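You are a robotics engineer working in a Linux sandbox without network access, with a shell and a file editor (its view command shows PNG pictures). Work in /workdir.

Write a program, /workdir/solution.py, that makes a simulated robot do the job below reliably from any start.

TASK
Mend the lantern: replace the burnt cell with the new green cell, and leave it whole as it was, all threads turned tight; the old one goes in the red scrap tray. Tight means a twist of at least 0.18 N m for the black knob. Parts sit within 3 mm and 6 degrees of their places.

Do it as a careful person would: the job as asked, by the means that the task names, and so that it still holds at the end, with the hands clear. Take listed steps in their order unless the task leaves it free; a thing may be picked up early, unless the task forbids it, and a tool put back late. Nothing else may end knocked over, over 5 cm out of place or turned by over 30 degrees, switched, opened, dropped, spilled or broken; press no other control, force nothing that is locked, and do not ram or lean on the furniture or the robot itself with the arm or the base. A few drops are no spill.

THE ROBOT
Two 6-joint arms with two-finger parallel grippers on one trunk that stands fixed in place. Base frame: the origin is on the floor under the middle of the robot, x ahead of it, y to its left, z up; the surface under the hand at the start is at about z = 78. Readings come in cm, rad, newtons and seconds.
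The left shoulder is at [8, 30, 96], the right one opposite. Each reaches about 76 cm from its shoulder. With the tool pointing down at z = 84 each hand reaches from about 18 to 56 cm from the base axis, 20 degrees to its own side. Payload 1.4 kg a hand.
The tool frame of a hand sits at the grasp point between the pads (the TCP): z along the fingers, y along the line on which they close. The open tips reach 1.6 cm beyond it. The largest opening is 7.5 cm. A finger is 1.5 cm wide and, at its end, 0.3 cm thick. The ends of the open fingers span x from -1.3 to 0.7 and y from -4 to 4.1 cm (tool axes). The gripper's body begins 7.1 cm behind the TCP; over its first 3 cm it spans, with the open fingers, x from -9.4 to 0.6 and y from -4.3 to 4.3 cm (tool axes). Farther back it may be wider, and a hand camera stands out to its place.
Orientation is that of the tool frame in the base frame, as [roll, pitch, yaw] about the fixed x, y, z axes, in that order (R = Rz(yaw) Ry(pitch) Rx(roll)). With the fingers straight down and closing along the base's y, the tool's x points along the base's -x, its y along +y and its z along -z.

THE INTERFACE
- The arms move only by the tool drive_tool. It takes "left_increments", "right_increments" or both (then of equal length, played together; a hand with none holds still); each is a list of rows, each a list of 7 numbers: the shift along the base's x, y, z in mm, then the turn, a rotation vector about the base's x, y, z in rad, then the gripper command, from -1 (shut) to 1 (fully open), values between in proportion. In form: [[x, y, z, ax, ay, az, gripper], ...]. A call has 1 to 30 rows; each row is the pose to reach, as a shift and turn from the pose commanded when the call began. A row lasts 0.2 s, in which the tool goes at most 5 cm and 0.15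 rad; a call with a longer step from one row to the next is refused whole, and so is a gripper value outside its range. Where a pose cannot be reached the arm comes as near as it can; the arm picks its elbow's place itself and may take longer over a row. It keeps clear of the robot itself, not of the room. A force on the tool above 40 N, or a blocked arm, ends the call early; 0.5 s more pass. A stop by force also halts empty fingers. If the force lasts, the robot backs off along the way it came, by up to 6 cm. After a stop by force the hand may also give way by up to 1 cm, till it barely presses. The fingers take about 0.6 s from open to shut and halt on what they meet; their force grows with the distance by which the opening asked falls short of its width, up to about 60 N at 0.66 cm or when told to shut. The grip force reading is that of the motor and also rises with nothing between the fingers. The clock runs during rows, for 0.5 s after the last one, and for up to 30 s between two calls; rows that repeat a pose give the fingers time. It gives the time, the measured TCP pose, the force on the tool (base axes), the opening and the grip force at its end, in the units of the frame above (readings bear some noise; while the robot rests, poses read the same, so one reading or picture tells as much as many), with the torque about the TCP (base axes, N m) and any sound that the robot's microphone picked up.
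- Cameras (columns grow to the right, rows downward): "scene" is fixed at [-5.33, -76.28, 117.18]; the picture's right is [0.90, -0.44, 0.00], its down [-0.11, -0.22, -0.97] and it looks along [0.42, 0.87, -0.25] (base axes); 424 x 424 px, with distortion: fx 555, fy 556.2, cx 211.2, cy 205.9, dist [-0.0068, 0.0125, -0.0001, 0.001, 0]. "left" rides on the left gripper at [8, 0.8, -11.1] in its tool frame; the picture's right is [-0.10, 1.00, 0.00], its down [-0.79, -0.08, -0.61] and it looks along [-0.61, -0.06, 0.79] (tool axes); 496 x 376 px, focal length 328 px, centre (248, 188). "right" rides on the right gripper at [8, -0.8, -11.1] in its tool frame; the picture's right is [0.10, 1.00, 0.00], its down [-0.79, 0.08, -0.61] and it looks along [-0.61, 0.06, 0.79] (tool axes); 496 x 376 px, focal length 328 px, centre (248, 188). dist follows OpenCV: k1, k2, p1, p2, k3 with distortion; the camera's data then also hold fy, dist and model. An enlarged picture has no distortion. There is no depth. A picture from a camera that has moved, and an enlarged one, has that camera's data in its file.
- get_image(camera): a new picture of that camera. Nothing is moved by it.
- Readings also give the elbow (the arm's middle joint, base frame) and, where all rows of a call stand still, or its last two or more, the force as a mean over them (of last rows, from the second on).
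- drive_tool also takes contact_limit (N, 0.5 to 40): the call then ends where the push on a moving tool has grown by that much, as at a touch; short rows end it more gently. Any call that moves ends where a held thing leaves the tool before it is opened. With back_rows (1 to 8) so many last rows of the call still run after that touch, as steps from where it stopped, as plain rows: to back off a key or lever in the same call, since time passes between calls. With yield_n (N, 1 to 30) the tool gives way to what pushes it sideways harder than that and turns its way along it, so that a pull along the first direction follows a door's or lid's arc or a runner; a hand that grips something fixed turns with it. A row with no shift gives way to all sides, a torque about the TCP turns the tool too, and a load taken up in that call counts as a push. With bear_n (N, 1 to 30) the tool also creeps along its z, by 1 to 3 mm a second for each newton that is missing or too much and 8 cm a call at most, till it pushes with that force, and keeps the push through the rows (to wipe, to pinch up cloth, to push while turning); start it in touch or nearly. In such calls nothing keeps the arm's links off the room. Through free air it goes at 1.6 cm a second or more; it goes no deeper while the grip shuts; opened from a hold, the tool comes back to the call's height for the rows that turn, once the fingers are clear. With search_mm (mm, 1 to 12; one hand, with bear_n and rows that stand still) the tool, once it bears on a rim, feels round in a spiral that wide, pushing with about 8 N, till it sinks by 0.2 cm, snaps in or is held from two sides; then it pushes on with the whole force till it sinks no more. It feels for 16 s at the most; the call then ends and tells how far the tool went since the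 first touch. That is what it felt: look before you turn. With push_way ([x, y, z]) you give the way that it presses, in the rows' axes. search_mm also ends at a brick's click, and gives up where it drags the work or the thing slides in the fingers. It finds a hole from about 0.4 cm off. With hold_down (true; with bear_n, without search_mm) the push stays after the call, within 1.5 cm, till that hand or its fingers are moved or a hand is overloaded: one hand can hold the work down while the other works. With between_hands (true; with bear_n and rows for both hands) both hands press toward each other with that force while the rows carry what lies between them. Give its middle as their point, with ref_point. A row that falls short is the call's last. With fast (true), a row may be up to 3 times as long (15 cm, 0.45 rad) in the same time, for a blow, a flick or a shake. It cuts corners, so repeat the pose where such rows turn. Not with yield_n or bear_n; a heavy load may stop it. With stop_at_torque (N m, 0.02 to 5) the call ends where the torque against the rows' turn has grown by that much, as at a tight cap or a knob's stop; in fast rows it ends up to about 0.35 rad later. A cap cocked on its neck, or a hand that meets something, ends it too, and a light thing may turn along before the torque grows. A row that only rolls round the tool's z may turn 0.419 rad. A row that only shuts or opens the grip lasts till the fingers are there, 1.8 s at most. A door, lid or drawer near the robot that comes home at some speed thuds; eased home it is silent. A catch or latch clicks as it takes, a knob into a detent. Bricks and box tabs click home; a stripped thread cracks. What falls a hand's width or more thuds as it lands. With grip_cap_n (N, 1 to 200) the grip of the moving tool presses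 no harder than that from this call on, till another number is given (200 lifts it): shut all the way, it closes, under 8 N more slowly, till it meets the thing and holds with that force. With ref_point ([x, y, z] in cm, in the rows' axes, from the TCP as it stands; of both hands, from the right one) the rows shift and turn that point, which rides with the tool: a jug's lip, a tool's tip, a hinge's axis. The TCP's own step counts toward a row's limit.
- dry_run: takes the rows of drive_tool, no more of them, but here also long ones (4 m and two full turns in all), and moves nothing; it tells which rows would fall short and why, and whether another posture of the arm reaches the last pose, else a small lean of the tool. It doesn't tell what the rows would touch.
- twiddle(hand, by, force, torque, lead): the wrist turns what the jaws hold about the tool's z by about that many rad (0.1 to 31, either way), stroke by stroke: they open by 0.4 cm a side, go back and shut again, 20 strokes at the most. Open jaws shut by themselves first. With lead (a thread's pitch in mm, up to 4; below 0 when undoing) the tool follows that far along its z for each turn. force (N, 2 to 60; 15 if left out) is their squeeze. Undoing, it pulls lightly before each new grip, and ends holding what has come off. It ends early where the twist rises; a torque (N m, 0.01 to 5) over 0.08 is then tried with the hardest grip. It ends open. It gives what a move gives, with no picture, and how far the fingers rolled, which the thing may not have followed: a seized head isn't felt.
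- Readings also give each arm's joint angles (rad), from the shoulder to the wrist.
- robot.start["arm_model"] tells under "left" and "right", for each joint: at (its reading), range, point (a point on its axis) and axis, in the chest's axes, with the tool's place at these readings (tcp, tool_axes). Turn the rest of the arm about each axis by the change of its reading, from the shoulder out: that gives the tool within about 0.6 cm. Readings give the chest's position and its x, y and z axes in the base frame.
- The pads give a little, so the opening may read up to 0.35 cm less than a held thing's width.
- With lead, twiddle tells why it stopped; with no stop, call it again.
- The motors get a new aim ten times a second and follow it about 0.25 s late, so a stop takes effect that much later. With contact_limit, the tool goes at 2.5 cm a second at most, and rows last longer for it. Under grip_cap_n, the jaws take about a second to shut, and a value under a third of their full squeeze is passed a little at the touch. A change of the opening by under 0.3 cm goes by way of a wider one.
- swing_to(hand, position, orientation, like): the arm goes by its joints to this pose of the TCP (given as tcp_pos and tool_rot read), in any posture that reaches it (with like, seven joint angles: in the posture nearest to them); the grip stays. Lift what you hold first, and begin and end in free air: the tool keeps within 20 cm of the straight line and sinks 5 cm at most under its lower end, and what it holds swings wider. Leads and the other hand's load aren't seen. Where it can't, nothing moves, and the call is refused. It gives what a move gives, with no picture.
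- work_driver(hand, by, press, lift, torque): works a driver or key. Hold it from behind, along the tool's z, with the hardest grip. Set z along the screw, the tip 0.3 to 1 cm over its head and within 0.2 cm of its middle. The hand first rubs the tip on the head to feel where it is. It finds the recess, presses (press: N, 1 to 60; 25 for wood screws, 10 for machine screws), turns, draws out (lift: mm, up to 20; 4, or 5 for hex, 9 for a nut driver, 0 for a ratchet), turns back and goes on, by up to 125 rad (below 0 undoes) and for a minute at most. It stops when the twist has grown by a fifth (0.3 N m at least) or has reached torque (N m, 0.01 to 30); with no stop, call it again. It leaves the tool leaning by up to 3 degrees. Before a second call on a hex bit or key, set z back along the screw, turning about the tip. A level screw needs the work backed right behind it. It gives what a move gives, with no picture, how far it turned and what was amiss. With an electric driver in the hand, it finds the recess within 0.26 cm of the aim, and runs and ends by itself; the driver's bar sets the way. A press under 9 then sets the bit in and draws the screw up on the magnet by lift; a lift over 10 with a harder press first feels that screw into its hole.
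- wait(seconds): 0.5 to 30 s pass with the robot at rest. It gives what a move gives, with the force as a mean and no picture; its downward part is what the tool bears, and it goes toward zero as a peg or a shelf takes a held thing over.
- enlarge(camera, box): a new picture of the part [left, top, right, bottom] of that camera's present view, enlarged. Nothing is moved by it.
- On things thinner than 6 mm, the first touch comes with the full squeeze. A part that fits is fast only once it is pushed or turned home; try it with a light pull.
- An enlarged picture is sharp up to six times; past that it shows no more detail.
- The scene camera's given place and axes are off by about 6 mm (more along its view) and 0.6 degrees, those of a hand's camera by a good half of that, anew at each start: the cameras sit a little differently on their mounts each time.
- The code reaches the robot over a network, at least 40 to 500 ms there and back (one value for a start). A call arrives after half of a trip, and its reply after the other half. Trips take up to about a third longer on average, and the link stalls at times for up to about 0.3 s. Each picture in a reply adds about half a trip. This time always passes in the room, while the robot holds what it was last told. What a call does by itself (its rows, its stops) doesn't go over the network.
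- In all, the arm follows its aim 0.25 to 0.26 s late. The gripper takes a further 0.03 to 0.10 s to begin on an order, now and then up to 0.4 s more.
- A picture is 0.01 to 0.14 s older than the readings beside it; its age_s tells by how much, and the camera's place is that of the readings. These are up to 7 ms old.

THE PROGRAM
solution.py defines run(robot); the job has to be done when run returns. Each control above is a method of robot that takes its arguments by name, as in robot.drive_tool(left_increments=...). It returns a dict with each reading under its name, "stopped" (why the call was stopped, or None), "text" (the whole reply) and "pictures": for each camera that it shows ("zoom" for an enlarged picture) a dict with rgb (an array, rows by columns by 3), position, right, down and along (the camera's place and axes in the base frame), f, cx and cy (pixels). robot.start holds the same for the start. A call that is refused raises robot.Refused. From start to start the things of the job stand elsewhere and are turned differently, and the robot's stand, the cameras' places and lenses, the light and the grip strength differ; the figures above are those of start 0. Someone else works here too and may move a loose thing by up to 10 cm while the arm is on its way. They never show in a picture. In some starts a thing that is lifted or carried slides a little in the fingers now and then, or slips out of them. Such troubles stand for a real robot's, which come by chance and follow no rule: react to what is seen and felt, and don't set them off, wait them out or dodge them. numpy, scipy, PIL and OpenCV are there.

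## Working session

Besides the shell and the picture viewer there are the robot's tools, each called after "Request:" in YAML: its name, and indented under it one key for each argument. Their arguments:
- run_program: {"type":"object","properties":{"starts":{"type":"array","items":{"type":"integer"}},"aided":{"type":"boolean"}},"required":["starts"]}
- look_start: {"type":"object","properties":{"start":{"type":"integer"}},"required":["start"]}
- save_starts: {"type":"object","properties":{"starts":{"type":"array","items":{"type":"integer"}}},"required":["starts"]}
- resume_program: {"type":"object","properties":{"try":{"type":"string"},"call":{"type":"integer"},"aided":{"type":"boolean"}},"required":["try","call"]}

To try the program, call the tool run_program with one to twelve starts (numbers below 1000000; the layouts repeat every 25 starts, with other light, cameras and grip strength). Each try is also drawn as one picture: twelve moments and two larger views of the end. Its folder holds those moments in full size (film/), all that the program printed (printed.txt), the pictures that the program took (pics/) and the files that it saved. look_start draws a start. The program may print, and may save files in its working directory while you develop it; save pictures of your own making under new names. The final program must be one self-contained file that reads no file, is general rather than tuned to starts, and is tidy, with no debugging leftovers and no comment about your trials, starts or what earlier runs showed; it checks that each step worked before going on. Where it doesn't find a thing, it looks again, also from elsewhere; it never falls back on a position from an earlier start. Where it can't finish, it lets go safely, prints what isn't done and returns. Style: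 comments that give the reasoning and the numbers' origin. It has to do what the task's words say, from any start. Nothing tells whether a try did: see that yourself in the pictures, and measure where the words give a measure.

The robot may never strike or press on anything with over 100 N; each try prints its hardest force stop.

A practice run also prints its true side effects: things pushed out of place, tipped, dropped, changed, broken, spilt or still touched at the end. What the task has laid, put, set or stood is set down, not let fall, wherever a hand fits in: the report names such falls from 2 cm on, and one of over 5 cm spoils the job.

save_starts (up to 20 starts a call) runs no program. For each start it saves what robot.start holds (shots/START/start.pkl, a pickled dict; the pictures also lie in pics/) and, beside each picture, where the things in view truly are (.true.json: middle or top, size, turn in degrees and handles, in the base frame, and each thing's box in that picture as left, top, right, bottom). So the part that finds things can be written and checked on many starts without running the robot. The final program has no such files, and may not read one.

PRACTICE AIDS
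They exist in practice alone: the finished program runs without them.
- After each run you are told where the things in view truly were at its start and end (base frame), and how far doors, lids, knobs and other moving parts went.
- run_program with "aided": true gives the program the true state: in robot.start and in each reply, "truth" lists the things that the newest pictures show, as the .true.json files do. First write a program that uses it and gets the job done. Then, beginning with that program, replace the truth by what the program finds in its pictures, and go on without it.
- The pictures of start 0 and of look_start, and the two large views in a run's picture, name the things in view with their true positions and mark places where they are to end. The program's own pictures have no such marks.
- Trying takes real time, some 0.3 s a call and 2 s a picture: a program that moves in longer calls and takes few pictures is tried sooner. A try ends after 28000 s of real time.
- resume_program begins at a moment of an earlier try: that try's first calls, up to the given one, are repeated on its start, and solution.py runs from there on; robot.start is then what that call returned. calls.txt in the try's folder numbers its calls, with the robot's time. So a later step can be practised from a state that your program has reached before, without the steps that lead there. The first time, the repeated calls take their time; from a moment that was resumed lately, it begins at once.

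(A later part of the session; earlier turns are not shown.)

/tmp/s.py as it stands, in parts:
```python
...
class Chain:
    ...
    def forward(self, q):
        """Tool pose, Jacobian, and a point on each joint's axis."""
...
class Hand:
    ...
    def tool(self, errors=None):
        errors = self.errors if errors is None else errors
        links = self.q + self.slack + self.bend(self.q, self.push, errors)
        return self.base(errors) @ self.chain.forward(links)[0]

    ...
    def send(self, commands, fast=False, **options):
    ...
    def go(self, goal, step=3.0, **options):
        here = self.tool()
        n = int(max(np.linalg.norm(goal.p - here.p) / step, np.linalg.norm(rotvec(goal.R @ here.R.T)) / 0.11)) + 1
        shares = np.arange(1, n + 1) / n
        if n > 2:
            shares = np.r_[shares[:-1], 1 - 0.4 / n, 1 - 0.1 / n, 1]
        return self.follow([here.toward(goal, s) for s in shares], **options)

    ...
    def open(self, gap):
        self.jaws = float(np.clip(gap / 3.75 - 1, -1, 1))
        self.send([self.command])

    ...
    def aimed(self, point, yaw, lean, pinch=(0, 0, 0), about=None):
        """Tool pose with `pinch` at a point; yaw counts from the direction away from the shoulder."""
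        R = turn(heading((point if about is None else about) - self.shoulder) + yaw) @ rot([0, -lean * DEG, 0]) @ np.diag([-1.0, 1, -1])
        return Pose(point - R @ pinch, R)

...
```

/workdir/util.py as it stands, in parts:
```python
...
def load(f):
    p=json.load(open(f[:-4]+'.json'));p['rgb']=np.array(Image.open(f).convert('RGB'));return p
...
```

```bash
cd /workdir && cat util.py mont.py mock.py build.py sn.sh; ls runs; ls runs/013_start3 runs/013_start3/pics | head -150; cat runs/013_start3/notes.txt | grep -v "   mv" | tail -60 | cut -c1-330
```

```text
import sys,json,glob,pickle,numpy as np
sys.path.insert(0,'/workdir/src')
from PIL import Image
from mont import mont
np.set_printoptions(precision=2,suppress=True,linewidth=200)
def load(f):
    p=json.load(open(f[:-4]+'.json'));p['rgb']=np.array(Image.open(f).convert('RGB'));return p
def logs(d):
    out=[]
    with open(d+'/log.pkl','rb') as f:
        while True:
            try: out.append(pickle.load(f))
            except EOFError: return out
import sys
from PIL import Image, ImageDraw
def mont(files,out,cols=3,scale=1.0,label=True):
    ims=[Image.open(f).convert('RGB') if isinstance(f,str) else Image.fromarray(f) for f in files]
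    ims=[i.resize((int(i.width*scale),int(i.height*scale)),Image.LANCZOS) for i in ims]
    w=max(i.width for i in ims);h=max(i.height for i in ims)
    rows=(len(ims)+cols-1)//cols
    W=Image.new('RGB',(w*cols,h*rows))
    d=ImageDraw.Draw(W)
    for j,im in enumerate(ims):
        W.paste(im,(w*(j%cols),h*(j//cols)))
        if label and isinstance(files[j],str): d.text((w*(j%cols)+3,h*(j//cols)+2),'/'.join(files[j].split('/')[-3:])[-40:],fill=(255,255,0))
    W.save(out)
if __name__=='__main__':
    mont(sys.argv[4:],sys.argv[1],int(sys.argv[2]),float(sys.argv[3]))
"""kinematic stand-in that only catches crashes"""
import sys,os,pickle,copy,numpy as np,importlib.util
from scipy.spatial.transform import Rotation as Ro
class Mock:
    class Refused(Exception):pass
    def __init__(s,st):
        s.start=pickle.load(open(f'/workdir/shots/{st}/start.pkl','rb'))
        import json,glob
        s.start['truth']=json.load(open(glob.glob(f'/workdir/shots/{st}/pics/*scene.true.json')[0]))['things']
        s.r={k:v for k,v in s.start.items() if k not in('pictures','arm_model')};s.r['text']='';s.r['stopped']=None;s.M={}
        for h in('left','right'):
            p,R=s.pose(h);c=s.start['pictures'][h];s.M[h]=(R.T@(c['position']-p),R.T@np.array([c['right'],c['down'],c['along']]).T)
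    def pose(s,h): return np.array(s.r[h+'_tcp_pos']),Ro.from_euler('xyz',s.r[h+'_tool_rot']).as_matrix()
    def drive_tool(s,**kw):
        s.r=dict(s.r)
        for h in('left','right'):
            rows=kw.get(h+'_increments')
            if rows:
                a=np.array([[0]*7]+rows);k=3 if kw.get('fast') else 1
                assert len(rows)<=30 and np.linalg.norm(np.diff(a[:,:3],axis=0),axis=1).max()<=50*k
                Rs=Ro.from_rotvec(a[:,3:6]);assert (Rs[1:]*Rs[:-1].inv()).magnitude().max()<=.15*k
                p,R=s.pose(h);s.r[h+'_tcp_pos']=p+a[-1,:3]/10;s.r[h+'_tool_rot']=(Rs[-1]*Ro.from_matrix(R)).as_euler('xyz');s.r[h+'_finger_gap']=max(2.7,(a[-1,6]+1)*3.75);s.r['t']+=len(rows)*.2+.7
        return s.r
    def get_image(s,camera):
        c=dict(s.start['pictures'][camera])
        if camera!='scene':
            p,R=s.pose(camera);A=R@s.M[camera][1];c.update(position=p+R@s.M[camera][0],right=A[:,0],down=A[:,1],along=A[:,2])
        return dict(pictures={camera:c},truth=s.start['truth'])
    def enlarge(s,camera,box):
        assert box[0]>=0 and box[1]>=0 and box[2]<=496 and box[3]<=376
        r=s.get_image(camera);return dict(r,pictures=dict(zoom=r['pictures'][camera]))
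if __name__=='__main__':
    os.makedirs('/tmp/mock',exist_ok=True);os.chdir('/tmp/mock');os.system('rm -f *')
    import runpy;m=Mock(int(sys.argv[1]));runpy.run_path(''+(sys.argv[2] if len(sys.argv)>2 else "/workdir/solution.py")+'')['run'](m);print('t',m.r['t'])
import sys,re
out=''
for f in sys.argv[1:]:
    s=open('src/'+f+'.py').read()
    s=re.sub(r'^from (geo|vis0|vision|arm|devlog|parts|job) import \*\n','',s,flags=re.M)
    out+=s.strip('\n')+'\n\n\n'
open('solution.py','w').write(out.rstrip('\n')+'\n')
sed "s/\[''\]//; s/black knob/K/g; s/lantern body/B/g; s/lantern hat/H/g; s/lantern globe/G/; s/light tower/T/; s/green cell/gc/g; s/burnt cell/bc/; s/\.0 / /g; s/, / /g; s/  */ /g"
002_start1
004_start14
005_start0
006_start3
007_start13
008_start3
009_start3
010_start0
010_start1
010_start2
010_start8
012_start0
012_start1
012_start3
012_start5
013_start0
013_start1
013_start3
013_start5
runs/013_start3:
calls.txt
cp_begun.pkl
cp_free.pkl
cp_hat.pkl
cp_knob.pkl
cp_open.pkl
film
film.png
log.pkl
notes.txt
pics
printed.txt
solution.py

runs/013_start3/pics:
000_left.json
000_left.png
000_right.json
000_right.png
000_scene.json
000_scene.png
001_left.json
001_left.png
003_left.json
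003_left.png
006_left.json
006_left.png
008_left.json
008_left.png
011_left.json
011_left.png
013_left.json
013_left.png
016_left.json
016_left.png
018_left.json
018_left.png
021_left.json
021_left.png
023_left.json
023_left.png
026_left.json
026_left.png
037_left.json
037_left.png
049_left.json
049_left.png
059_left.json
059_left.png
071_left.json
071_left.png
082_left.json
082_left.png
093_left.json
093_left.png
104_left.json
104_left.png
113_left.json
113_left.png
118_left.json
118_left.png
127_left.json
127_left.png
132_left.json
132_left.png
141_left.json
141_left.png
145_left.json
145_left.png
155_left.json
155_left.png
163_left.json
163_left.png
164_zoom.json
164_zoom.png
165_right.json
165_right.png
166_zoom.json
166_zoom.png
169_left.json
169_left.png
173_left.json
173_left.png
174_zoom.json
174_zoom.png
176_left.json
176_left.png
177_zoom.json
177_zoom.png
180_left.json
180_left.png
181_zoom.json
181_zoom.png
184_left.json
184_left.png
190_left.json
190_left.png
193_left.json
193_left.png
194_zoom.json
194_zoom.png
195_right.json
195_right.png
196_zoom.json
196_zoom.png
200_left.json
200_left.png
203_left.json
203_left.png
204_zoom.json
204_zoom.png
206_left.json
206_left.png
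207_zoom.json
207_zoom.png
210_left.json
210_left.png
211_zoom.json
211_zoom.png
215_left.json
215_left.png
220_left.json
220_left.png
223_left.json
223_left.png
224_zoom.json
224_zoom.png
225_right.json
225_right.png
226_zoom.json
226_zoom.png
230_left.json
230_left.png
233_left.json
233_left.png
234_zoom.json
234_zoom.png
236_left.json
236_left.png
237_zoom.json
237_zoom.png
240_left.json
240_left.png
241_zoom.json
241_zoom.png
244_left.json
244_left.png
250_left.json
250_left.png
mount True [-0.26 -0.19  0.26  0.   -0.    0.01]
see 0.74 524 0.44 pre [38.14 20.49 93.34] [-0.35 -0.5 ] post [38.   20.37 93.4 ] [-0. -0.] lantern hat [38.5, 20.0, 91.4] -90.0 0 | black knob [38.5, 20.0, 93.4] -90.0 0 | lantern body [38.5, 20.0, 86.2] -90.0 0
see 0.86 525 0.4 pre [38.06 20.54 92.82] [1.69 0.04] post [37.07 20.1  93.4 ] [0.26 0.14] lantern hat [38.5, 20.0, 91.4] -90.0 0 | black knob [38.5, 20.0, 93.4] -90.0 0 | lantern body [38.5, 20.0, 86.2] -90.0 0
see 0.85 466 0.4 pre [37.43 19.88 93.77] [-0.05  0.14] post [37.45 19.63 93.46] [ 0.2  -0.12] lantern hat [38.5, 20.0, 91.4] -90.0 0 | black knob [38.5, 20.0, 93.4] -90.0 0 | lantern body [38.5, 20.0, 86.2] -90.0 0
see 0.93 527 0.36 pre [37.43 19.69 93.21] [0.01 0.1 ] post [37.45 19.75 93.3 ] [-0.05  0.05] lantern hat [38.5, 20.0, 91.4] -90.0 0 | black knob [38.5, 20.0, 93.4] -90.0 0 | lantern body [38.5, 20.0, 86.2] -90.0 0
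see 0.72 504 0.43 pre [37.51 19.67 93.19] [ 0.29 -0.02] post [37.55 19.65 93.28] [ 0.18 -0.02] lantern hat [38.5, 20.0, 91.4] -90.0 0 | black knob [38.5, 20.0, 93.4] -90.0 0 | lantern body [38.5, 20.0, 86.2] -90.0 0
errors [ 0.   -1.27  1.48  0.33 -1.79 -1.18  0.04  0.65] 0.7783599427398061 [0.87 0.65] [-0.34 -0.13  0.26]
span (100, 15)
CHECKPOINT begun 22.1
see 0.82 276 0.36 pre [37.63 19.56 93.59] [ 0.2  -0.06] post [37.61 19.58 93.5 ] [ 0.28 -0.08] lantern hat [38.5, 20.0, 91.4] -90.0 0 | black knob [38.5, 20.0, 93.4] -90.0 0 | lantern body [38.5, 20.0, 86.2] -90.0 0
see 0.79 309 0.37 pre [37.52 19.65 93.52] [ 0.36 -0.12] post [37.57 19.63 93.49] [ 0.29 -0.09] lantern hat [38.5, 20.0, 91.4] -90.0 0 | black knob [38.5, 20.0, 93.4] -90.0 0 | lantern body [38.5, 20.0, 86.2] -90.0 0
see 0.91 258 0.29 pre [37.6  19.7  93.43] [1.02 0.16] post [37.63 19.71 93.44] [0.47 0.05] lantern hat [38.5, 20.0, 91.4] -90.0 0 | black knob [38.5, 20.0, 93.4] -90.0 0 | lantern body [38.5, 20.0, 86.2] -90.0 0
see 0.89 242 0.3 pre [37.66 19.74 93.42] [ 0.38 -0.05] post [37.67 19.74 93.42] [ 0.25 -0.04] lantern hat [38.5, 20.0, 91.4] -89.0 0 | black knob [38.5, 20.0, 93.5] 110.0 0 | lantern body [38.5, 20.0, 86.2] -89.0 0
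see 0.89 239 0.34 pre [37.65 20.11 93.43] [ 0.46 -0.08] post [37.67 20.11 93.43] [ 0.34 -0.06] lantern hat [38.6, 20.4, 91.4] -88.0 0 | black knob [38.6, 20.4, 93.5] -51.0 0 | lantern body [38.6, 20.4, 86.2] -88.0 0
see 0.87 239 0.35 pre [37.67 20.16 93.43] [-0.06 -0.03] post [37.67 20.16 93.42] [-0.05 -0.02] lantern hat [38.5, 20.4, 91.4] -87.0 0 | black knob [38.6, 20.4, 93.6] 149.0 0 | lantern body [38.6, 20.4, 86.2] -87.0 0
see 0.85 240 0.34 pre [37.74 20.2  93.42] [-0.08 -0.09] post [37.74 20.2  93.41] [-0.07 -0.08] lantern hat [38.6, 20.5, 91.4] -85.0 0 | black knob [38.6, 20.5, 93.7] -12.0 0 | lantern body [38.6, 20.5, 86.2] -86.0 0
see 0.86 240 0.33 pre [37.83 20.19 93.43] [ 0.25 -0.29] post [37.84 20.19 93.43] [ 0.22 -0.25] lantern hat [38.7, 20.5, 91.4] -84.0 0 | black knob [38.6, 20.5, 93.7] -172.0 0 | lantern body [38.6, 20.5, 86.2] -84.0 0
see 0.89 244 0.36 pre [37.79 20.2  93.36] [ 0.16 -0.2 ] post [37.79 20.2  93.37] [ 0.14 -0.18] lantern hat [38.6, 20.5, 91.4] -83.0 0 | black knob [38.6, 20.5, 93.8] 27.0 0 | lantern body [38.6, 20.5, 86.2] -83.0 0
see 0.88 247 0.33 pre [37.82 20.2  93.41] [0.22 0.  ] post [37.82 20.2  93.41] [0.19 0.  ] lantern hat [38.6, 20.5, 91.4] -80.0 0 | black knob [38.6, 20.5, 93.8] -133.0 0 | lantern body [38.6, 20.5, 86.2] -80.0 0
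lift 4.444444444444444 lantern hat [38.3, 21.6, 91.7] -78.0 1 | black knob [38.3, 21.6, 94.1] 67.0 1 | lantern body [38.2, 21.7, 86.4] -78.0 1
see 0.83 223 0.3 pre [37.83 21.16 93.45] [-0.23  0.34] post [37.83 21.15 93.45] [-0.21  0.31] lantern hat [38.6, 21.4, 91.4] -78.0 0 | black knob [38.6, 21.3, 93.9] 67.0 0 | lantern body [38.6, 21.3, 86.2] -78.0 0
lift 4.999999999999999 lantern hat [38.2, 21.9, 91.7] -77.0 1 | black knob [38.3, 21.8, 94.2] -92.0 1 | lantern body [38.1, 22.0, 86.5] -77.0 1
see 0.89 237 0.32 pre [37.73 21.78 93.41] [ 0.32 -0.02] post [37.73 21.78 93.41] [ 0.29 -0.02] lantern hat [38.5, 22.0, 91.4] -77.0 0 | black knob [38.5, 22.0, 93.9] -92.0 0 | lantern body [38.5, 22.0, 86.2] -77.0 0
lift 5.5555555555555545 lantern hat [38.2, 22.7, 91.7] -76.0 1 | black knob [38.2, 22.7, 94.2] 108.0 1 | lantern body [38.1, 22.7, 86.4] -76.0 1
see 0.97 225 0.36 pre [37.48 22.63 93.44] [0.05 0.08] post [37.48 22.63 93.44] [0.05 0.08] lantern hat [38.3, 22.9, 91.4] -76.0 0 | black knob [38.3, 22.8, 94.0] 108.0 0 | lantern body [38.3, 22.8, 86.2] -77.0 0
lift 6.11111111111111 lantern hat [38.2, 22.9, 91.4] -75.0 0 | black knob [38.0, 23.6, 94.9] -52.0 1 | lantern body [38.3, 22.9, 86.2] -75.0 0
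FREE 6.11111111111111
CHECKPOINT free 272.1
green cell [41.2, 13.2, 82.0] -117.0 0 | light tower [38.2, 22.9, 86.9] -75.0 0 | lantern globe [38.2, 22.9, 88.5] -75.0 0 | lantern hat [38.2, 22.9, 91.4] -75.0 0 | black knob [38.4, 22.9, 97.4] -152.0 11 | lantern body [38.3, 22.9, 86.2] -75.0 0
green cell [41.2, 13.2, 82.0] -117.0 0 | light tower [38.2, 22.9, 86.9] -75.0 0 | lantern globe [38.2, 22.9, 88.5] -75.0 0 | lantern hat [38.2, 22.9, 91.4] -75.0 0 | black knob [35.6, 53.3, 79.6] -101.0 0 | lantern body [38.3, 22.9, 86.2] -75.0 0
CHECKPOINT knob 308.8
see 0.87 227 0.3 pre [37.43 22.67 93.49] [-0.37 -0.06] post [37.39 22.69 93.48] [-0.3  -0.05] lantern hat [38.2, 22.9, 91.4] -75.0 0 | black knob [35.6, 53.3, 79.6] -101.0 0 | lantern body [38.3, 22.9, 86.2] -75.0 0
see 0.89 238 0.35 pre [37.16 22.61 93.53] [0.11 0.07] post [37.16 22.61 93.53] [0.11 0.07] lantern hat [38.2, 22.9, 91.4] -75.0 0 | black knob [35.6, 53.3, 79.6] -101.0 0 | lantern body [38.3, 22.9, 86.2] -75.0 0
green cell [41.2, 13.2, 82.0] -117.0 0 | light tower [38.2, 22.9, 86.9] -75.0 0 | lantern globe [38.2, 22.9, 88.5] -75.0 0 | lantern hat [38.0, 23.0, 96.3] -75.0 0 | black knob [35.6, 53.3, 79.6] -101.0 0 | lantern body [38.3, 22.9, 86.2] -75.0 0
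green cell [41.2, 13.2, 82.0] -117.0 0 | light tower [38.2, 22.9, 86.9] -75.0 0 | lantern globe [38.2, 22.9, 88.5] -75.0 0 | lantern hat [35.3, 45.0, 79.9] -34.0 0 | black knob [35.6, 53.3, 79.6] -101.0 0 | lantern body [38.3, 22.9, 86.2] -75.0 0
CHECKPOINT hat 349.3
see 0.92 72 0.34 pre [37.24 22.72 93.39] [-1.1   0.16] post [37.19 22.75 93.39] [-0.94  0.14] lantern hat [35.3, 45.0, 79.9] -34.0 0 | black knob [35.6, 53.3, 79.6] -101.0 0 | lantern body [38.3, 22.9, 86.2] -75.0 0
see 0.96 114 0.42 pre [36.87 22.64 93.56] [-0.91  0.55] post [36.87 22.64 93.56] [-0.91  0.55] lantern hat [35.3, 45.0, 79.9] -34.0 0 | black knob [35.6, 53.3, 79.6] -101.0 0 | lantern body [38.3, 22.9, 86.2] -75.0 0
green cell [41.2, 13.2, 82.0] -117.0 0 | light tower [38.2, 22.9, 86.9] -75.0 0 | lantern globe [37.5, 23.1, 96.6] -75.0 1 | lantern hat [35.3, 45.0, 79.9] -34.0 0 | black knob [35.6, 53.3, 79.6] -101.0 0 | lantern body [38.3, 22.9, 86.2] -75.0 0
green cell [41.2, 13.2, 82.0] -117.0 0 | light tower [38.2, 22.9, 86.9] -75.0 0 | lantern globe [43.0, 39.0, 80.9] -48.0 0 | lantern hat [35.3, 45.0, 79.9] -34.0 0 | black knob [35.6, 53.3, 79.6] -101.0 0 | lantern body [38.3, 22.9, 86.2] -75.0 0
see 0.9 106 0.36 pre [37.05 22.59 93.53] [-1.43 -0.45] post [36.98 22.61 93.52] [-1.24 -0.4 ] lantern hat [35.3, 45.0, 79.9] -34.0 0 | black knob [35.6, 53.3, 79.6] -101.0 0 | lantern body [38.3, 22.9, 86.2] -75.0 0
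see 0.87 151 0.36 pre [36.82 22.5  93.58] [-0.64 -0.12] post [36.82 22.5  93.58] [-0.64 -0.12] lantern hat [35.3, 45.0, 79.9] -34.0 0 | black knob [35.6, 53.3, 79.6] -101.0 0 | lantern body [38.3, 22.9, 86.2] -75.0 0
green cell [41.2, 13.2, 82.0] -117.0 0 | light tower [37.7, 22.9, 98.5] -75.0 1 | lantern globe [43.0, 39.0, 80.9] -48.0 0 | lantern hat [35.3, 45.0, 79.9] -34.0 0 | black knob [35.6, 53.3, 79.6] -101.0 0 | burnt cell [38.6, 21.5, 82.5] -75.0 0 | lantern body [38.3, 22.9, 86.2] -75.0 0
green cell [41.2, 13.2, 82.0] -117.0 0 | green cell [37.9, 24.3, 82.5] -75.0 0 | light tower [35.2, 33.9, 82.1] -54.0 0 | lantern globe [43.0, 39.0, 80.9] -48.0 0 | lantern hat [35.3, 45.0, 79.9] -34.0 0 | black knob [35.6, 53.3, 79.6] -101.0 0 | burnt cell [38.6, 21.5, 82.5] -75.0 0 | lantern body [38.3, 22.9, 86.2] -75.0 0
CHECKPOINT open 426.6
green cell [41.2, 13.2, 82.0] -117.0 0 | green cell [37.9, 24.3, 82.5] -75.0 0 | light tower [35.2, 33.9, 82.1] -54.0 0 | lantern globe [43.0, 39.0, 80.9] -48.0 0 | lantern hat [35.3, 45.0, 79.9] -34.0 0 | black knob [35.6, 53.3, 79.6] -101.0 0 | burnt cell [38.6, 21.5, 82.5] -75.0 0 | lantern body [38.3, 22.9, 86.2] -75.0 0
green cell [41.2, 13.2, 82.0] -117.0 0 | green cell [37.9, 24.3, 82.5] -75.0 0 | light tower [35.2, 33.9, 82.1] -54.0 0 | lantern globe [43.0, 39.0, 80.9] -48.0 0 | lantern hat [35.3, 45.0, 79.9] -34.0 0 | black knob [35.6, 53.3, 79.6] -101.0 0 | burnt cell [38.6, 21.5, 82.5] -75.0 0 | lantern body [38.3, 22.9, 86.2] -75.0 0
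green cell [41.2, 13.2, 82.0] -117.0 0 | green cell [37.9, 24.3, 82.5] -75.0 0 | light tower [35.2, 33.9, 82.1] -54.0 0 | lantern globe [43.0, 39.0, 80.9] -48.0 0 | lantern hat [35.3, 45.0, 79.9] -34.0 0 | black knob [35.6, 53.3, 79.6] -101.0 0 | burnt cell [38.6, 21.5, 82.5] -75.0 0 | lantern body [38.3, 22.9, 86.2] -75.0 0
green cell [41.2, 13.2, 82.0] -117.0 0 | green cell [37.9, 24.3, 82.5] -75.0 0 | light tower [35.2, 33.9, 82.1] -54.0 0 | lantern globe [43.0, 39.0, 80.9] -48.0 0 | lantern hat [35.3, 45.0, 79.9] -34.0 0 | black knob [35.6, 53.3, 79.6] -101.0 0 | burnt cell [38.6, 21.5, 82.5] -75.0 0 | lantern body [38.3, 22.9, 86.2] -75.0 0
```

```bash
cd /workdir && P=runs/013_start3/pics; python3 mont.py m0.png 3 1 $P/166_zoom.png $P/196_zoom.png $P/226_zoom.png $P/$(ls $P | grep zoom.png | sed -n 14p) $P/$(ls $P | grep zoom.png | sed -n 18p) $P/$(ls $P | grep zoom.png | sed -n 22p); ls $P | grep png | tail -32 | tr '\n' ' '
```

```text
215_left.png 220_left.png 223_left.png 224_zoom.png 225_right.png 226_zoom.png 230_left.png 233_left.png 234_zoom.png 236_left.png 237_zoom.png 240_left.png 241_zoom.png 244_left.png 250_left.png 253_left.png 254_zoom.png 255_right.png 256_zoom.png 259_left.png 263_left.png 264_zoom.png 266_left.png 267_zoom.png 270_left.png 271_zoom.png 273_left.png 274_zoom.png 276_left.png 277_zoom.png 279_left.png 280_zoom.png 
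```

View /workdir/m0.png

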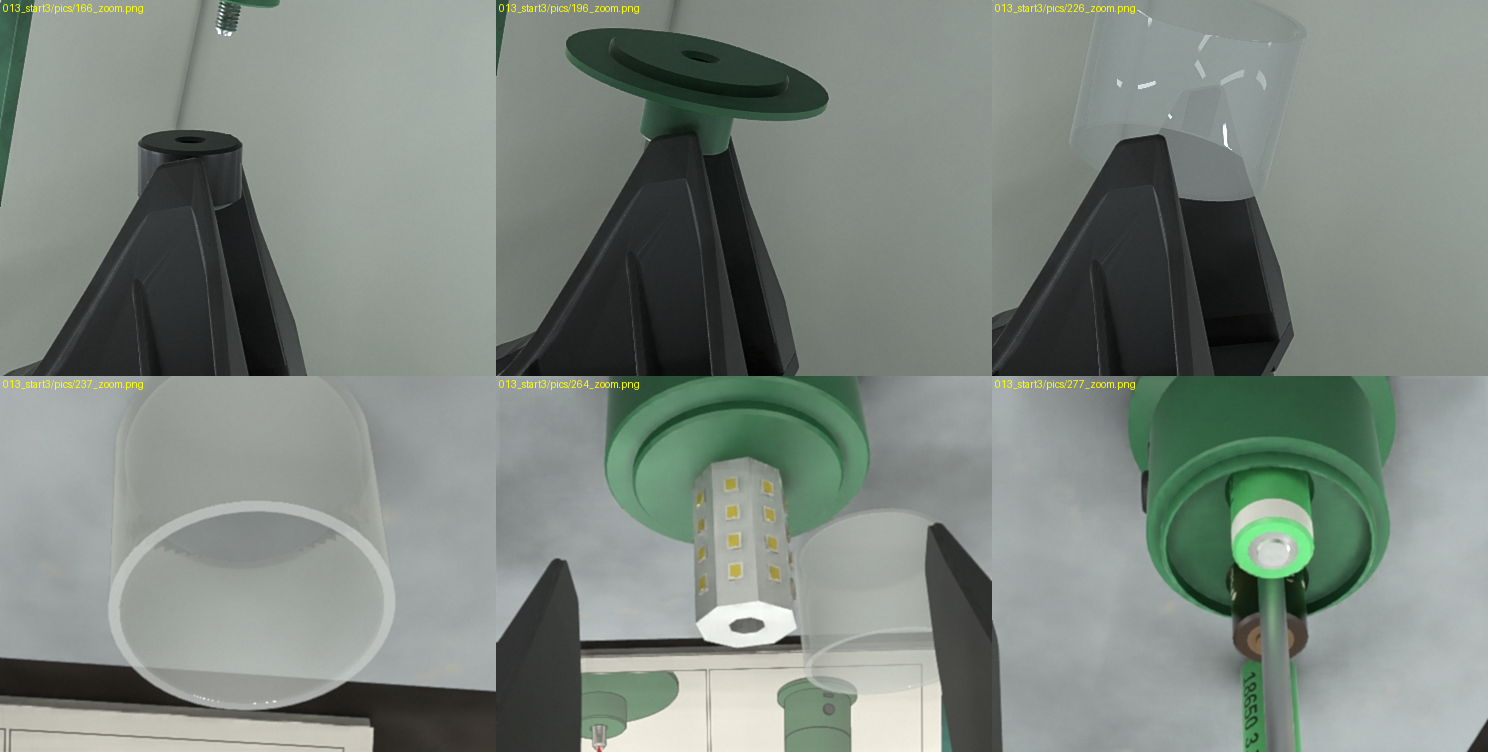

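```bash
cd /workdir && P=runs/013_start3/pics; Q=runs/013_start5/pics; ls $Q | grep png | tail -26 | tr '\n' ' '; python3 mont.py m0.png 3 1 $P/256_zoom.png $P/254_zoom.png $P/253_left.png $P/271_zoom.png $P/274_zoom.png $P/280_zoom.png
```

```text
218_left.png 221_left.png 224_left.png 225_zoom.png 226_right.png 227_zoom.png 230_left.png 233_left.png 234_zoom.png 237_left.png 238_zoom.png 241_left.png 242_zoom.png 245_left.png 250_left.png 254_left.png 255_zoom.png 256_right.png 257_zoom.png 260_left.png 263_left.png 264_zoom.png 266_left.png 267_zoom.png 270_left.png 271_zoom.png 
```

View /workdir/m0.png

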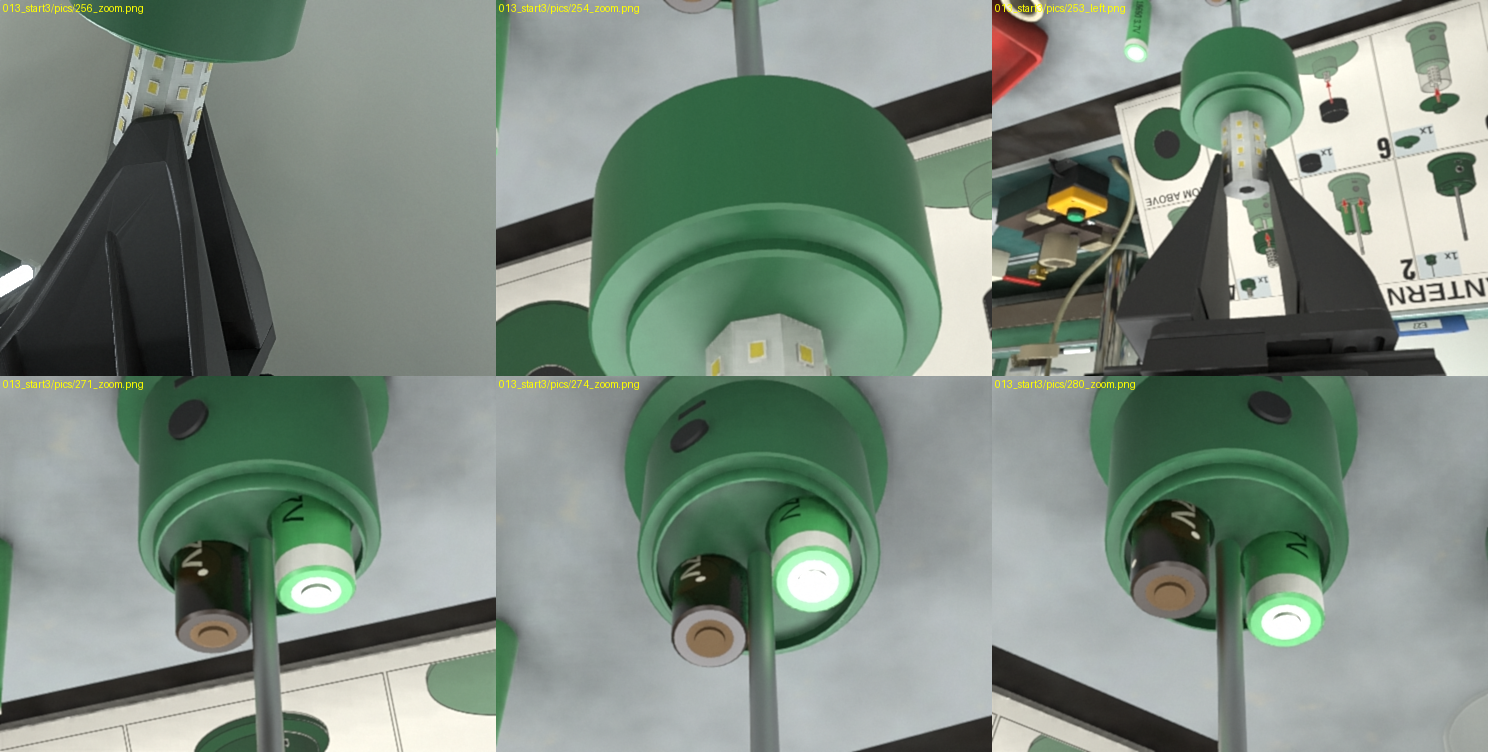

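```bash
cd /workdir && P=runs/013_start0/pics; Q=runs/013_start5/pics; ls $P | grep png | tail -26 | tr '\n' ' '; R=$(ls $P/*right.png | tail -1); python3 mont.py m0.png 3 1 $Q/256_right.png $Q/257_zoom.png runs/013_start3/pics/255_right.png $R $Q/254_left.png $Q/000_scene.png; grep -v "   mv" runs/013_start5/notes.txt | tail -12 | sh sn.sh | cut -c1-260
```

```text
207_left.png 210_left.png 211_zoom.png 214_left.png 215_zoom.png 218_left.png 219_zoom.png 222_left.png 227_left.png 231_left.png 232_zoom.png 233_right.png 234_zoom.png 237_left.png 240_left.png 241_zoom.png 243_left.png 244_zoom.png 247_left.png 248_zoom.png 250_left.png 251_zoom.png 254_left.png 255_zoom.png 257_left.png 258_zoom.png CHECKPOINT knob 344.3
see 0.89 225 0.28 pre [46.44 6.75 93.45] [-0.23 -0.07] post [46.43 6.75 93.45] [-0.21 -0.06] H [48.1 6.9 91.4] -67 0 | K [45.3 36.6 79.6] -44 0 | B [48.1 6.9 86.2] -66 0
see 0.82 246 0.39 pre [46.52 6.69 93.46] [ 0.14 -0.34] post [46.52 6.69 93.46] [ 0.14 -0.34] H [48.1 6.9 91.4] -67 0 | K [45.3 36.6 79.6] -44 0 | B [48.1 6.9 86.2] -66 0
gc [51.9 -13.7 82.0] -141 0 | T [48.1 6.9 86.9] -67 0 | G [48.1 6.8 88.5] -67 0 | H [48.0 6.9 96.5] -66 0 | K [45.3 36.6 79.6] -44 0 | B [48.1 6.9 86.2] -66 0
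gc [51.9 -13.7 82.0] -141 0 | T [48.1 6.9 86.9] -67 0 | G [48.1 6.8 88.5] -67 0 | H [44.7 28.7 79.9] -38 0 | K [45.3 36.6 79.6] -44 0 | B [48.1 6.9 86.2] -66 0
CHECKPOINT hat 379.5
see 0.85 26 0.28 pre [46.32 6.73 93.47] [-0.15 -1.08] post [46.31 6.73 93.46] [-0.14 -0.95] H [44.7 28.7 79.9] -38 0 | K [45.3 36.6 79.6] -44 0 | B [48.1 6.9 86.2] -66 0
see 0.81 232 0.42 pre [46.45 6.68 93.35] [-0.57 0.32] post [46.45 6.68 93.35] [-0.57 0.32] H [44.7 28.7 79.9] -38 0 | K [45.3 36.6 79.6] -44 0 | B [48.1 6.9 86.2] -66 0
gc [51.9 -13.7 82.0] -141 0 | T [48.3 6.9 98.8] -66 0 | G [48.3 6.9 100.4] -66 0 | H [44.7 28.7 79.9] -38 0 | K [45.3 36.6 79.6] -44 0 | bc [48.7 5.6 82.5] -66 0 | B [48.1 6.9 86.2] -66 0
gc [51.9 -13.7 82.0] -141 0 | gc [47.5 8.2 82.5] -66 0 | T [45.1 18.9 82.1] -53 0 | G [45.1 18.8 83.7] -53 0 | H [44.7 28.7 79.9] -38 0 | K [45.3 36.6 79.6] -44 0 | bc [48.7 5.6 82.5] -66 0 | B [48.1 6.9 86.2] -66 0
CHECKPOINT open 416.5
gc [51.9 -13.7 82.0] -141 0 | gc [47.5 8.2 82.5] -66 0 | T [45.1 18.9 82.1] -53 0 | G [45.1 18.8 83.7] -53 0 | H [44.7 28.7 79.9] -38 0 | K [45.3 36.6 79.6] -44 0 | bc [48.7 5.6 82.5] -66 0 | B [48.1 6.9 86.2] -66 0
```

View /workdir/m0.png

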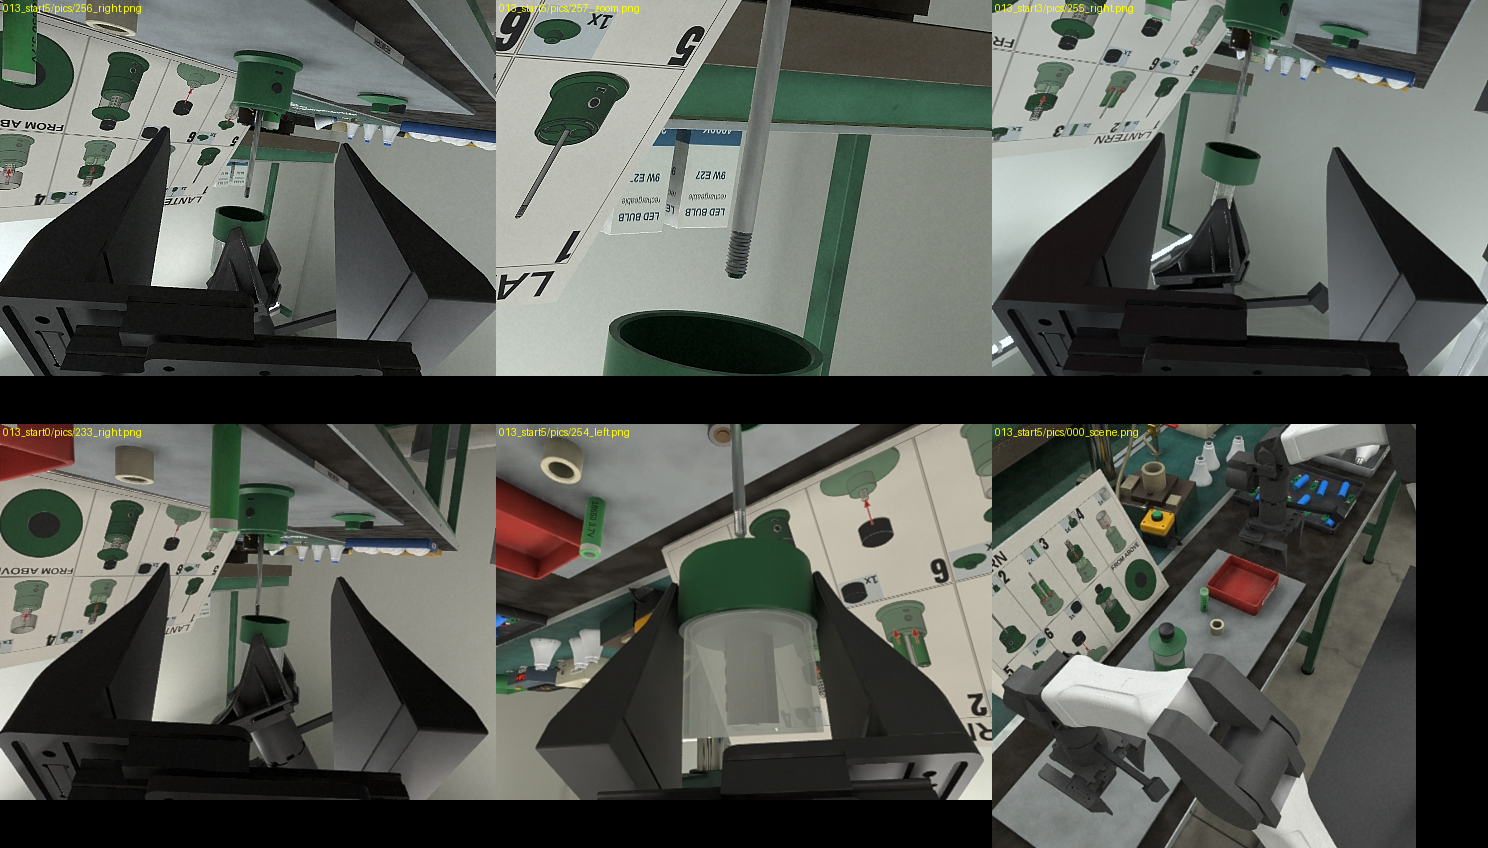

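```bash
cd /workdir && cat > src/ex2.py <<'EOF'
def run(robot):
    h=Hand(robot,'left',robot.start);h.go(h.aimed(h.tool().p+[-4,0,12],0,15));h.go(h.aimed(np.array([42,16,103.]),0,25))
    rec=[]
    def sq(tag,*qs,**kw):
        h.send([h.chain.forward(q)[0] for q in qs],**kw);rec.append((tag,qs[-1].copy(),h.q.copy(),h.reply['t'],np.array(h.reply['left_joint angles']),np.array(h.reply['left_tcp_pos'])))
    q0=h.q.copy();d=np.array([1,1,-1,1,1,1.])
    sq('back',q0-d*.02,q0-d*.04,q0-d*.04);a=q0+d*.012
    sq('up',*[q0-d*.04+(a-q0+d*.04)*k/8 for k in range(1,9)],a)
    for i in range(14): a=a+d*.001;sq('+',a)
    for i in range(26): a=a-d*.002;sq('-',a)
    for n in(2,2,4,4,8,8,16,16):
        b=q0-d*.03;a=q0+d*.014
        sq('b',b,b);sq('n%d'%n,*[b+(a-b)*k/n for k in range(1,n+1)],a)
    for st in(.003,.003,.003,.005,.005,.005):
        a=a+d*st;sq('st',a)
    for i in range(3): sq('rest',a,a,a,a,a)
    pickle.dump(rec,open('rec.pkl','wb'))
EOF
python3 build.py geo vis0 arm devlog ex2 && python3 mock.py 0
```

```text
t 83.5
```

Request:
run_program:
  starts: [0,3]

```text
start 0: the program ran to its end; ended at 77 s after 69 calls; force stops 0; side effects: none; picture: runs/014_start0/film.png
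truly, at the start (base frame, cm): green cell middle [31.6, -0.4, 82.0], turned 160.0 degrees; light tower middle [43.5, 15.0, 86.9], turned -90.0 degrees; lantern globe middle [43.5, 15.0, 88.5], turned -90.0 degrees; lantern hat middle [43.5, 15.0, 91.4], turned -90.0 degrees; black knob middle [43.5, 15.0, 93.4], turned -90.0 degrees; red scrap tray top [42.5, -13.5, 79.2], turned -90.0 degrees; lantern body middle [43.5, 15.0, 86.2], turned -90.0 degrees; grey rework board middle [42.5, 15.0, 79.5], turned -90.0 degrees; battery lead middle [42.5, -45.6, 79.0], turned to -0.0 degrees (shut 0.0, open 110.0); battery lead middle [43.4, -45.8, 79.1], turned to 0.0 degrees (shut 0.0, open 110.0); red scrap tray middle [42.5, -13.5, 80.5], turned -90.0 degrees; battery lead middle [41.9, -46.1, 78.9], turned to 0.0 degrees (shut 0.0, open 110.0); battery lead middle [43.8, -46.6, 79.3], turned to 0.0 degrees (shut 0.0, open 110.0); driver board middle [41.2, -48.2, 78.6], turned to -0.0 degrees (shut 0.0, open 170.0); battery middle [43.7, -50.4, 79.3], turned 174.0 degrees; battery middle [50.1, -48.0, 79.3], turned 3.0 degrees
truly, at the end (base frame, cm): green cell middle [31.6, -0.4, 82.0], turned 160.0 degrees; light tower middle [43.5, 15.0, 86.9], turned -90.0 degrees; lantern globe middle [43.5, 15.0, 88.5], turned -90.0 degrees; lantern hat middle [43.5, 15.0, 91.4], turned -90.0 degrees; black knob middle [43.5, 15.0, 93.4], turned -90.0 degrees; red scrap tray top [42.5, -13.5, 79.2], turned -90.0 degrees; battery lead middle [42.5, -45.6, 79.0], turned to -0.0 degrees (shut 0.0, open 110.0); battery lead middle [43.4, -45.8, 79.1], turned to 0.0 degrees (shut 0.0, open 110.0); red scrap tray middle [42.5, -13.5, 80.5], turned -90.0 degrees; battery lead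 middle [41.9, -46.1, 78.9], turned to 0.0 degrees (shut 0.0, open 110.0); battery lead middle [43.8, -46.6, 79.3], turned to 0.0 degrees (shut 0.0, open 110.0); driver board middle [41.2, -48.2, 78.6], turned to -0.0 degrees (shut 0.0, open 170.0); lantern body middle [43.5, 15.0, 86.2], turned -90.0 degrees; battery middle [43.7, -50.4, 79.3], turned 174.0 degrees; battery middle [50.1, -48.0, 79.3], turned 3.0 degrees; grey rework board middle [42.5, 15.0, 79.5], turned -90.0 degrees
truly, parts that move: battery lead turns from 0 (shut) to 110 (open) degrees: -0 at the start, -0 to -0 on the way, -0 at the end; battery lead turns from 0 (shut) to 110 (open) degrees: 0 at the start, 0 to 0 on the way, 0 at the end; battery lead turns from 0 (shut) to 110 (open) degrees: 0 at the start, 0 to 0 on the way, 0 at the end; battery lead turns from 0 (shut) to 110 (open) degrees: 0 at the start, 0 to 0 on the way, 0 at the end; driver board turns from 0 (shut) to 170 (open) degrees: -0 at the start, -0 to -0 on the way, -0 at the end; driver board turns from 0 (shut) to 170 (open) degrees: -0 at the start, -0 to -0 on the way, -0 at the end; driver board turns from 0 (shut) to 170 (open) degrees: 0 at the start, 0 to 0 on the way, 0 at the end

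start 3: the program ran to its end; ended at 86 s after 69 calls; force stops 0; side effects: none; picture: runs/014_start3/film.png
truly, at the start (base frame, cm): green cell middle [41.2, 13.2, 82.0], turned -117.0 degrees; light tower middle [38.5, 20.0, 86.9], turned -90.0 degrees; lantern globe middle [38.5, 20.0, 88.5], turned -90.0 degrees; lantern hat middle [38.5, 20.0, 91.4], turned -90.0 degrees; black knob middle [38.5, 20.0, 93.4], turned -90.0 degrees; red scrap tray top [36.6, -4.4, 79.2], turned 15.0 degrees; lantern body middle [38.5, 20.0, 86.2], turned -90.0 degrees; battery lead middle [38.4, -40.8, 79.1], turned to 0.0 degrees (shut 0.0, open 110.0); battery lead middle [37.5, -40.6, 79.0], turned to -0.0 degrees (shut 0.0, open 110.0); grey rework board middle [37.5, 20.0, 79.5], turned -90.0 degrees; battery lead middle [38.8, -41.6, 79.3], turned to 0.0 degrees (shut 0.0, open 110.0); battery middle [45.1, -43.0, 79.3], turned 3.0 degrees; battery middle [38.7, -45.4, 79.3], turned 174.0 degrees; driver board middle [42.7, -45.2, 78.6], turned to 0.0 degrees (shut 0.0, open 170.0); battery middle [49.7, -43.0, 79.3], turned 6.0 degrees; driver board middle [52.6, -44.8, 78.6], turned to -0.0 degrees (shut 0.0, open 170.0)
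truly, at the end (base frame, cm): green cell middle [41.2, 13.2, 82.0], turned -117.0 degrees; light tower middle [38.5, 20.0, 86.9], turned -90.0 degrees; lantern globe middle [38.5, 20.0, 88.5], turned -90.0 degrees; lantern hat middle [38.5, 20.0, 91.4], turned -90.0 degrees; black knob middle [38.5, 20.0, 93.4], turned -90.0 degrees; red scrap tray top [36.6, -4.4, 79.2], turned 15.0 degrees; battery lead middle [38.4, -40.8, 79.1], turned to 0.0 degrees (shut 0.0, open 110.0); battery lead middle [37.5, -40.6, 79.0], turned to -0.0 degrees (shut 0.0, open 110.0); battery lead middle [38.8, -41.6, 79.3], turned to 0.0 degrees (shut 0.0, open 110.0); battery middle [45.1, -43.0, 79.3], turned 3.0 degrees; battery middle [38.7, -45.4, 79.3], turned 174.0 degrees; driver board middle [42.7, -45.2, 78.6], turned to 0.0 degrees (shut 0.0, open 170.0); battery middle [49.7, -43.0, 79.3], turned 6.0 degrees; driver board middle [52.6, -44.8, 78.6], turned to -0.0 degrees (shut 0.0, open 170.0); battery tray middle [41.5, -50.0, 79.1], turned -90.0 degrees; lantern body middle [38.5, 20.0, 86.2], turned -90.0 degrees
truly, parts that move: battery lead turns from 0 (shut) to 110 (open) degrees: 0 at the start, 0 to 0 on the way, 0 at the end; battery lead turns from 0 (shut) to 110 (open) degrees: -0 at the start, -0 to -0 on the way, -0 at the end; battery lead turns from 0 (shut) to 110 (open) degrees: 0 at the start, 0 to 0 on the way, 0 at the end; driver board turns from 0 (shut) to 170 (open) degrees: 0 at the start, 0 to 0 on the way, 0 at the end; driver board turns from 0 (shut) to 170 (open) degrees: -0 at the start, -0 to -0 on the way, -0 at the end
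```

```bash
cd /workdir && python3 -c "
import pickle,numpy as np
np.set_printoptions(precision=1,suppress=True,linewidth=200)
A=[pickle.load(open(f'runs/014_start{s}/rec.pkl','rb')) for s in (0,3)]
d=np.array([1,1,-1,1,1,1.])
for k in range(len(A[0])):
    if A[0][k][0]=='b' or (A[0][k][0]=='-' and k%2): continue
    print(A[0][k][0].ljust(4),round((A[0][k][1]-A[0][1][1])[0]*1e3),*[str(((R[k][2]-R[1][2])*1e3*d)) for R in A],sep='  ')
print([(R[1][1]-R[1][2])*1e3*d for R in A],A[0][5][4],A[0][5][5])
"
```

```text
back  -52  [-40.4  -8.5  -7.6 -16.  -26.2 -32.7]  [-40.5 -11.7  -7.2 -12.3 -23.3 -29.3]
up    0  [ 0.  0. -0.  0.  0.  0.]  [ 0.  0. -0.  0.  0.  0.]
+     1  [ 1.3  1.4  4.3  4.9  1.7 -0.6]  [-0.3 -0.2 -0.2 -0.  -0.1 -0.2]
+     2  [ 1.3  1.4  4.3  4.9  1.7 -0.6]  [ 5.   8.7 10.9  7.3  4.4  2.7]
+     3  [ 1.5  0.8  2.5  1.7  1.8 -0.4]  [ 4.4 10.  13.7 12.7  4.6  3. ]
+     4  [4.9 1.  3.2 2.3 3.4 2.5]  [ 4.5 10.6 14.8 13.3  4.6  3.1]
+     5  [4.9 1.1 3.7 2.7 3.4 2.5]  [ 5.  10.9 15.2 13.3  4.9  3.6]
+     6  [8.  1.3 4.8 3.6 4.8 5.3]  [ 6.2 12.1 16.6 13.6  5.5  4.6]
+     7  [11.3  8.4  9.6  8.3  9.5  4.7]  [ 8.5 12.3 17.7 14.4  5.6  4.8]
+     8  [11.   9.4 11.9 11.5  9.3  4.5]  [ 9.1 13.  18.5 14.6  6.8  7.2]
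+     9  [11.2  8.8 11.5 11.8  9.4  4.6]  [10.  13.  18.2 14.2  7.2  8. ]
+     10  [11.8  9.8 13.8 14.2 10.6  6.9]  [10.7 13.8 18.7 14.   7.5  8.6]
+     11  [12.1  9.9 14.  14.2 10.7  7.2]  [11.5 14.2 18.7 13.7  7.9  9.3]
+     12  [15.   9.  12.5 12.7 11.2  7.9]  [15.5 24.3 31.1 25.1 13.9 17.4]
+     13  [15.   9.  13.  13.2 11.2  7.9]  [17.8 24.5 31.7 25.5 16.  17.6]
+     14  [14.5 13.1 15.5 18.8 12.  15.5]  [19.8 21.6 27.6 22.4 16.5 18.5]
-     12  [15.2 14.7 18.5 21.2 17.3 16.2]  [19.7 22.  28.6 22.9 16.5 18.4]
-     8  [14.4 14.3 18.1 20.2 15.  15.5]  [19.1 22.1 28.6 22.9 16.2 17.8]
-     4  [12.9 11.9 15.5 18.  15.2 15.9]  [14.1 22.4 30.6 24.5 13.3 16.1]
-     0  [10.2 13.3 17.1 18.2 14.4 14.4]  [13.3 22.7 31.  24.6 13.8 17.2]
-     -4  [ 8.9 14.6 20.7 21.4 14.7 15. ]  [12.8 22.5 31.1 24.9 13.6 16.7]
-     -8  [ 8.5 14.7 20.4 21.  14.6 14.7]  [10.8 23.3 31.7 24.7 13.1 15.8]
-     -12  [ 2.7 13.6 19.8 14.4  8.5  8.6]  [ 7.8 22.8 31.5 18.  12.8 14.9]
-     -16  [-3.6 12.5 13.3  8.9  4.   5.6]  [ 4.7 23.5 30.1 17.9 13.2 15.7]
-     -20  [-5.2 11.8 11.1  5.3  0.3  2.5]  [-5.4 21.  18.9 10.   5.   7.6]
-     -24  [-9.5 12.9 12.4  5.5 -1.7 -1.3]  [-7.3 20.4 18.5 10.2  6.1  5.9]
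-     -28  [-15.3   8.9   1.2  -1.8  -7.5  -4.7]  [-13.2  19.8  18.2   7.4  -2.8  -5.5]
-     -32  [-15.5   8.7   0.5  -2.2  -7.6  -4.9]  [-16.4  18.1  16.9   7.8  -3.4  -6.6]
-     -36  [-17.7   6.1   0.3  -4.9  -7.6  -8.5]  [-19.1   7.9   8.9  -2.   -5.8  -7.1]
n2    2  [ 6.9  2.3 -4.3 -0.5  2.2  6.1]  [9.4 2.9 1.  2.1 5.  3.9]
n2    2  [ 5.5 -1.5 -5.1 -2.5  1.1  4. ]  [7.6 6.6 7.5 3.  6.2 4.1]
n4    2  [ 4.8 -3.1 -5.4 -1.2  2.3  4.2]  [5.4 5.7 8.7 4.  5.5 4.8]
n4    2  [ 3.9 -2.1 -3.   0.2  1.9  3.5]  [ 7.8  5.5  9.5 10.1  6.7  6.9]
n8    2  [7.3 2.4 0.4 2.2 8.4 8.2]  [ 8.2  7.6 10.7  7.1  6.8  9. ]
n8    2  [5.2 3.3 4.9 3.6 1.6 1.1]  [8.8 7.5 8.8 6.4 7.6 8.6]
n16   2  [5.2 2.7 3.  6.3 6.4 4.6]  [ 8.8  7.1 12.7  7.7  6.6  8.6]
n16   2  [ 2.1 -0.4 -5.  -3.6  0.   0.1]  [6.1 1.3 3.3 4.1 7.9 5.4]
st    5  [7.9 3.4 1.1 1.8 5.8 3.4]  [9.9 1.  2.5 3.6 8.2 6.1]
st    8  [12.8  9.   9.2 10.4 11.6  6.9]  [12.  15.4 15.7  9.4 10.3  6.2]
st    11  [13.5  7.3  6.6  7.5 12.4  8.4]  [17.4 15.8 17.  14.4 17.5 14.5]
st    16  [18.5 15.9 14.  14.6 12.7 20.9]  [23.4 16.2 18.7 15.9 20.7 20.8]
st    21  [26.2 21.8 20.5 20.5 23.3 24.3]  [27.7 21.5 24.4 24.6 24.6 24.7]
st    26  [28.1 23.7 21.6 23.8 27.  27.8]  [32.2 25.7 27.4 27.7 30.3 32.4]
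rest  26  [28.2 24.3 22.7 24.3 26.6 27. ]  [33.9 27.  27.6 27.7 33.  33.9]
rest  26  [28.3 24.9 23.8 24.8 26.6 27.1]  [34.1 26.7 27.8 27.2 33.1 34. ]
rest  26  [28.9 25.3 24.7 25.3 26.9 27.6]  [34.2 27.3 28.9 27.7 33.2 34.1]
[array([ 5.8, 18.5, 23.5, 16.9, 10.5,  9.1]), array([ 7.8, 21.7, 31.2, 21.5, 14.9, 11.8])] [0.4 0.2 0.  1.4 1.  1.6 0. ] [ 42.1  15.5 103.8]
```

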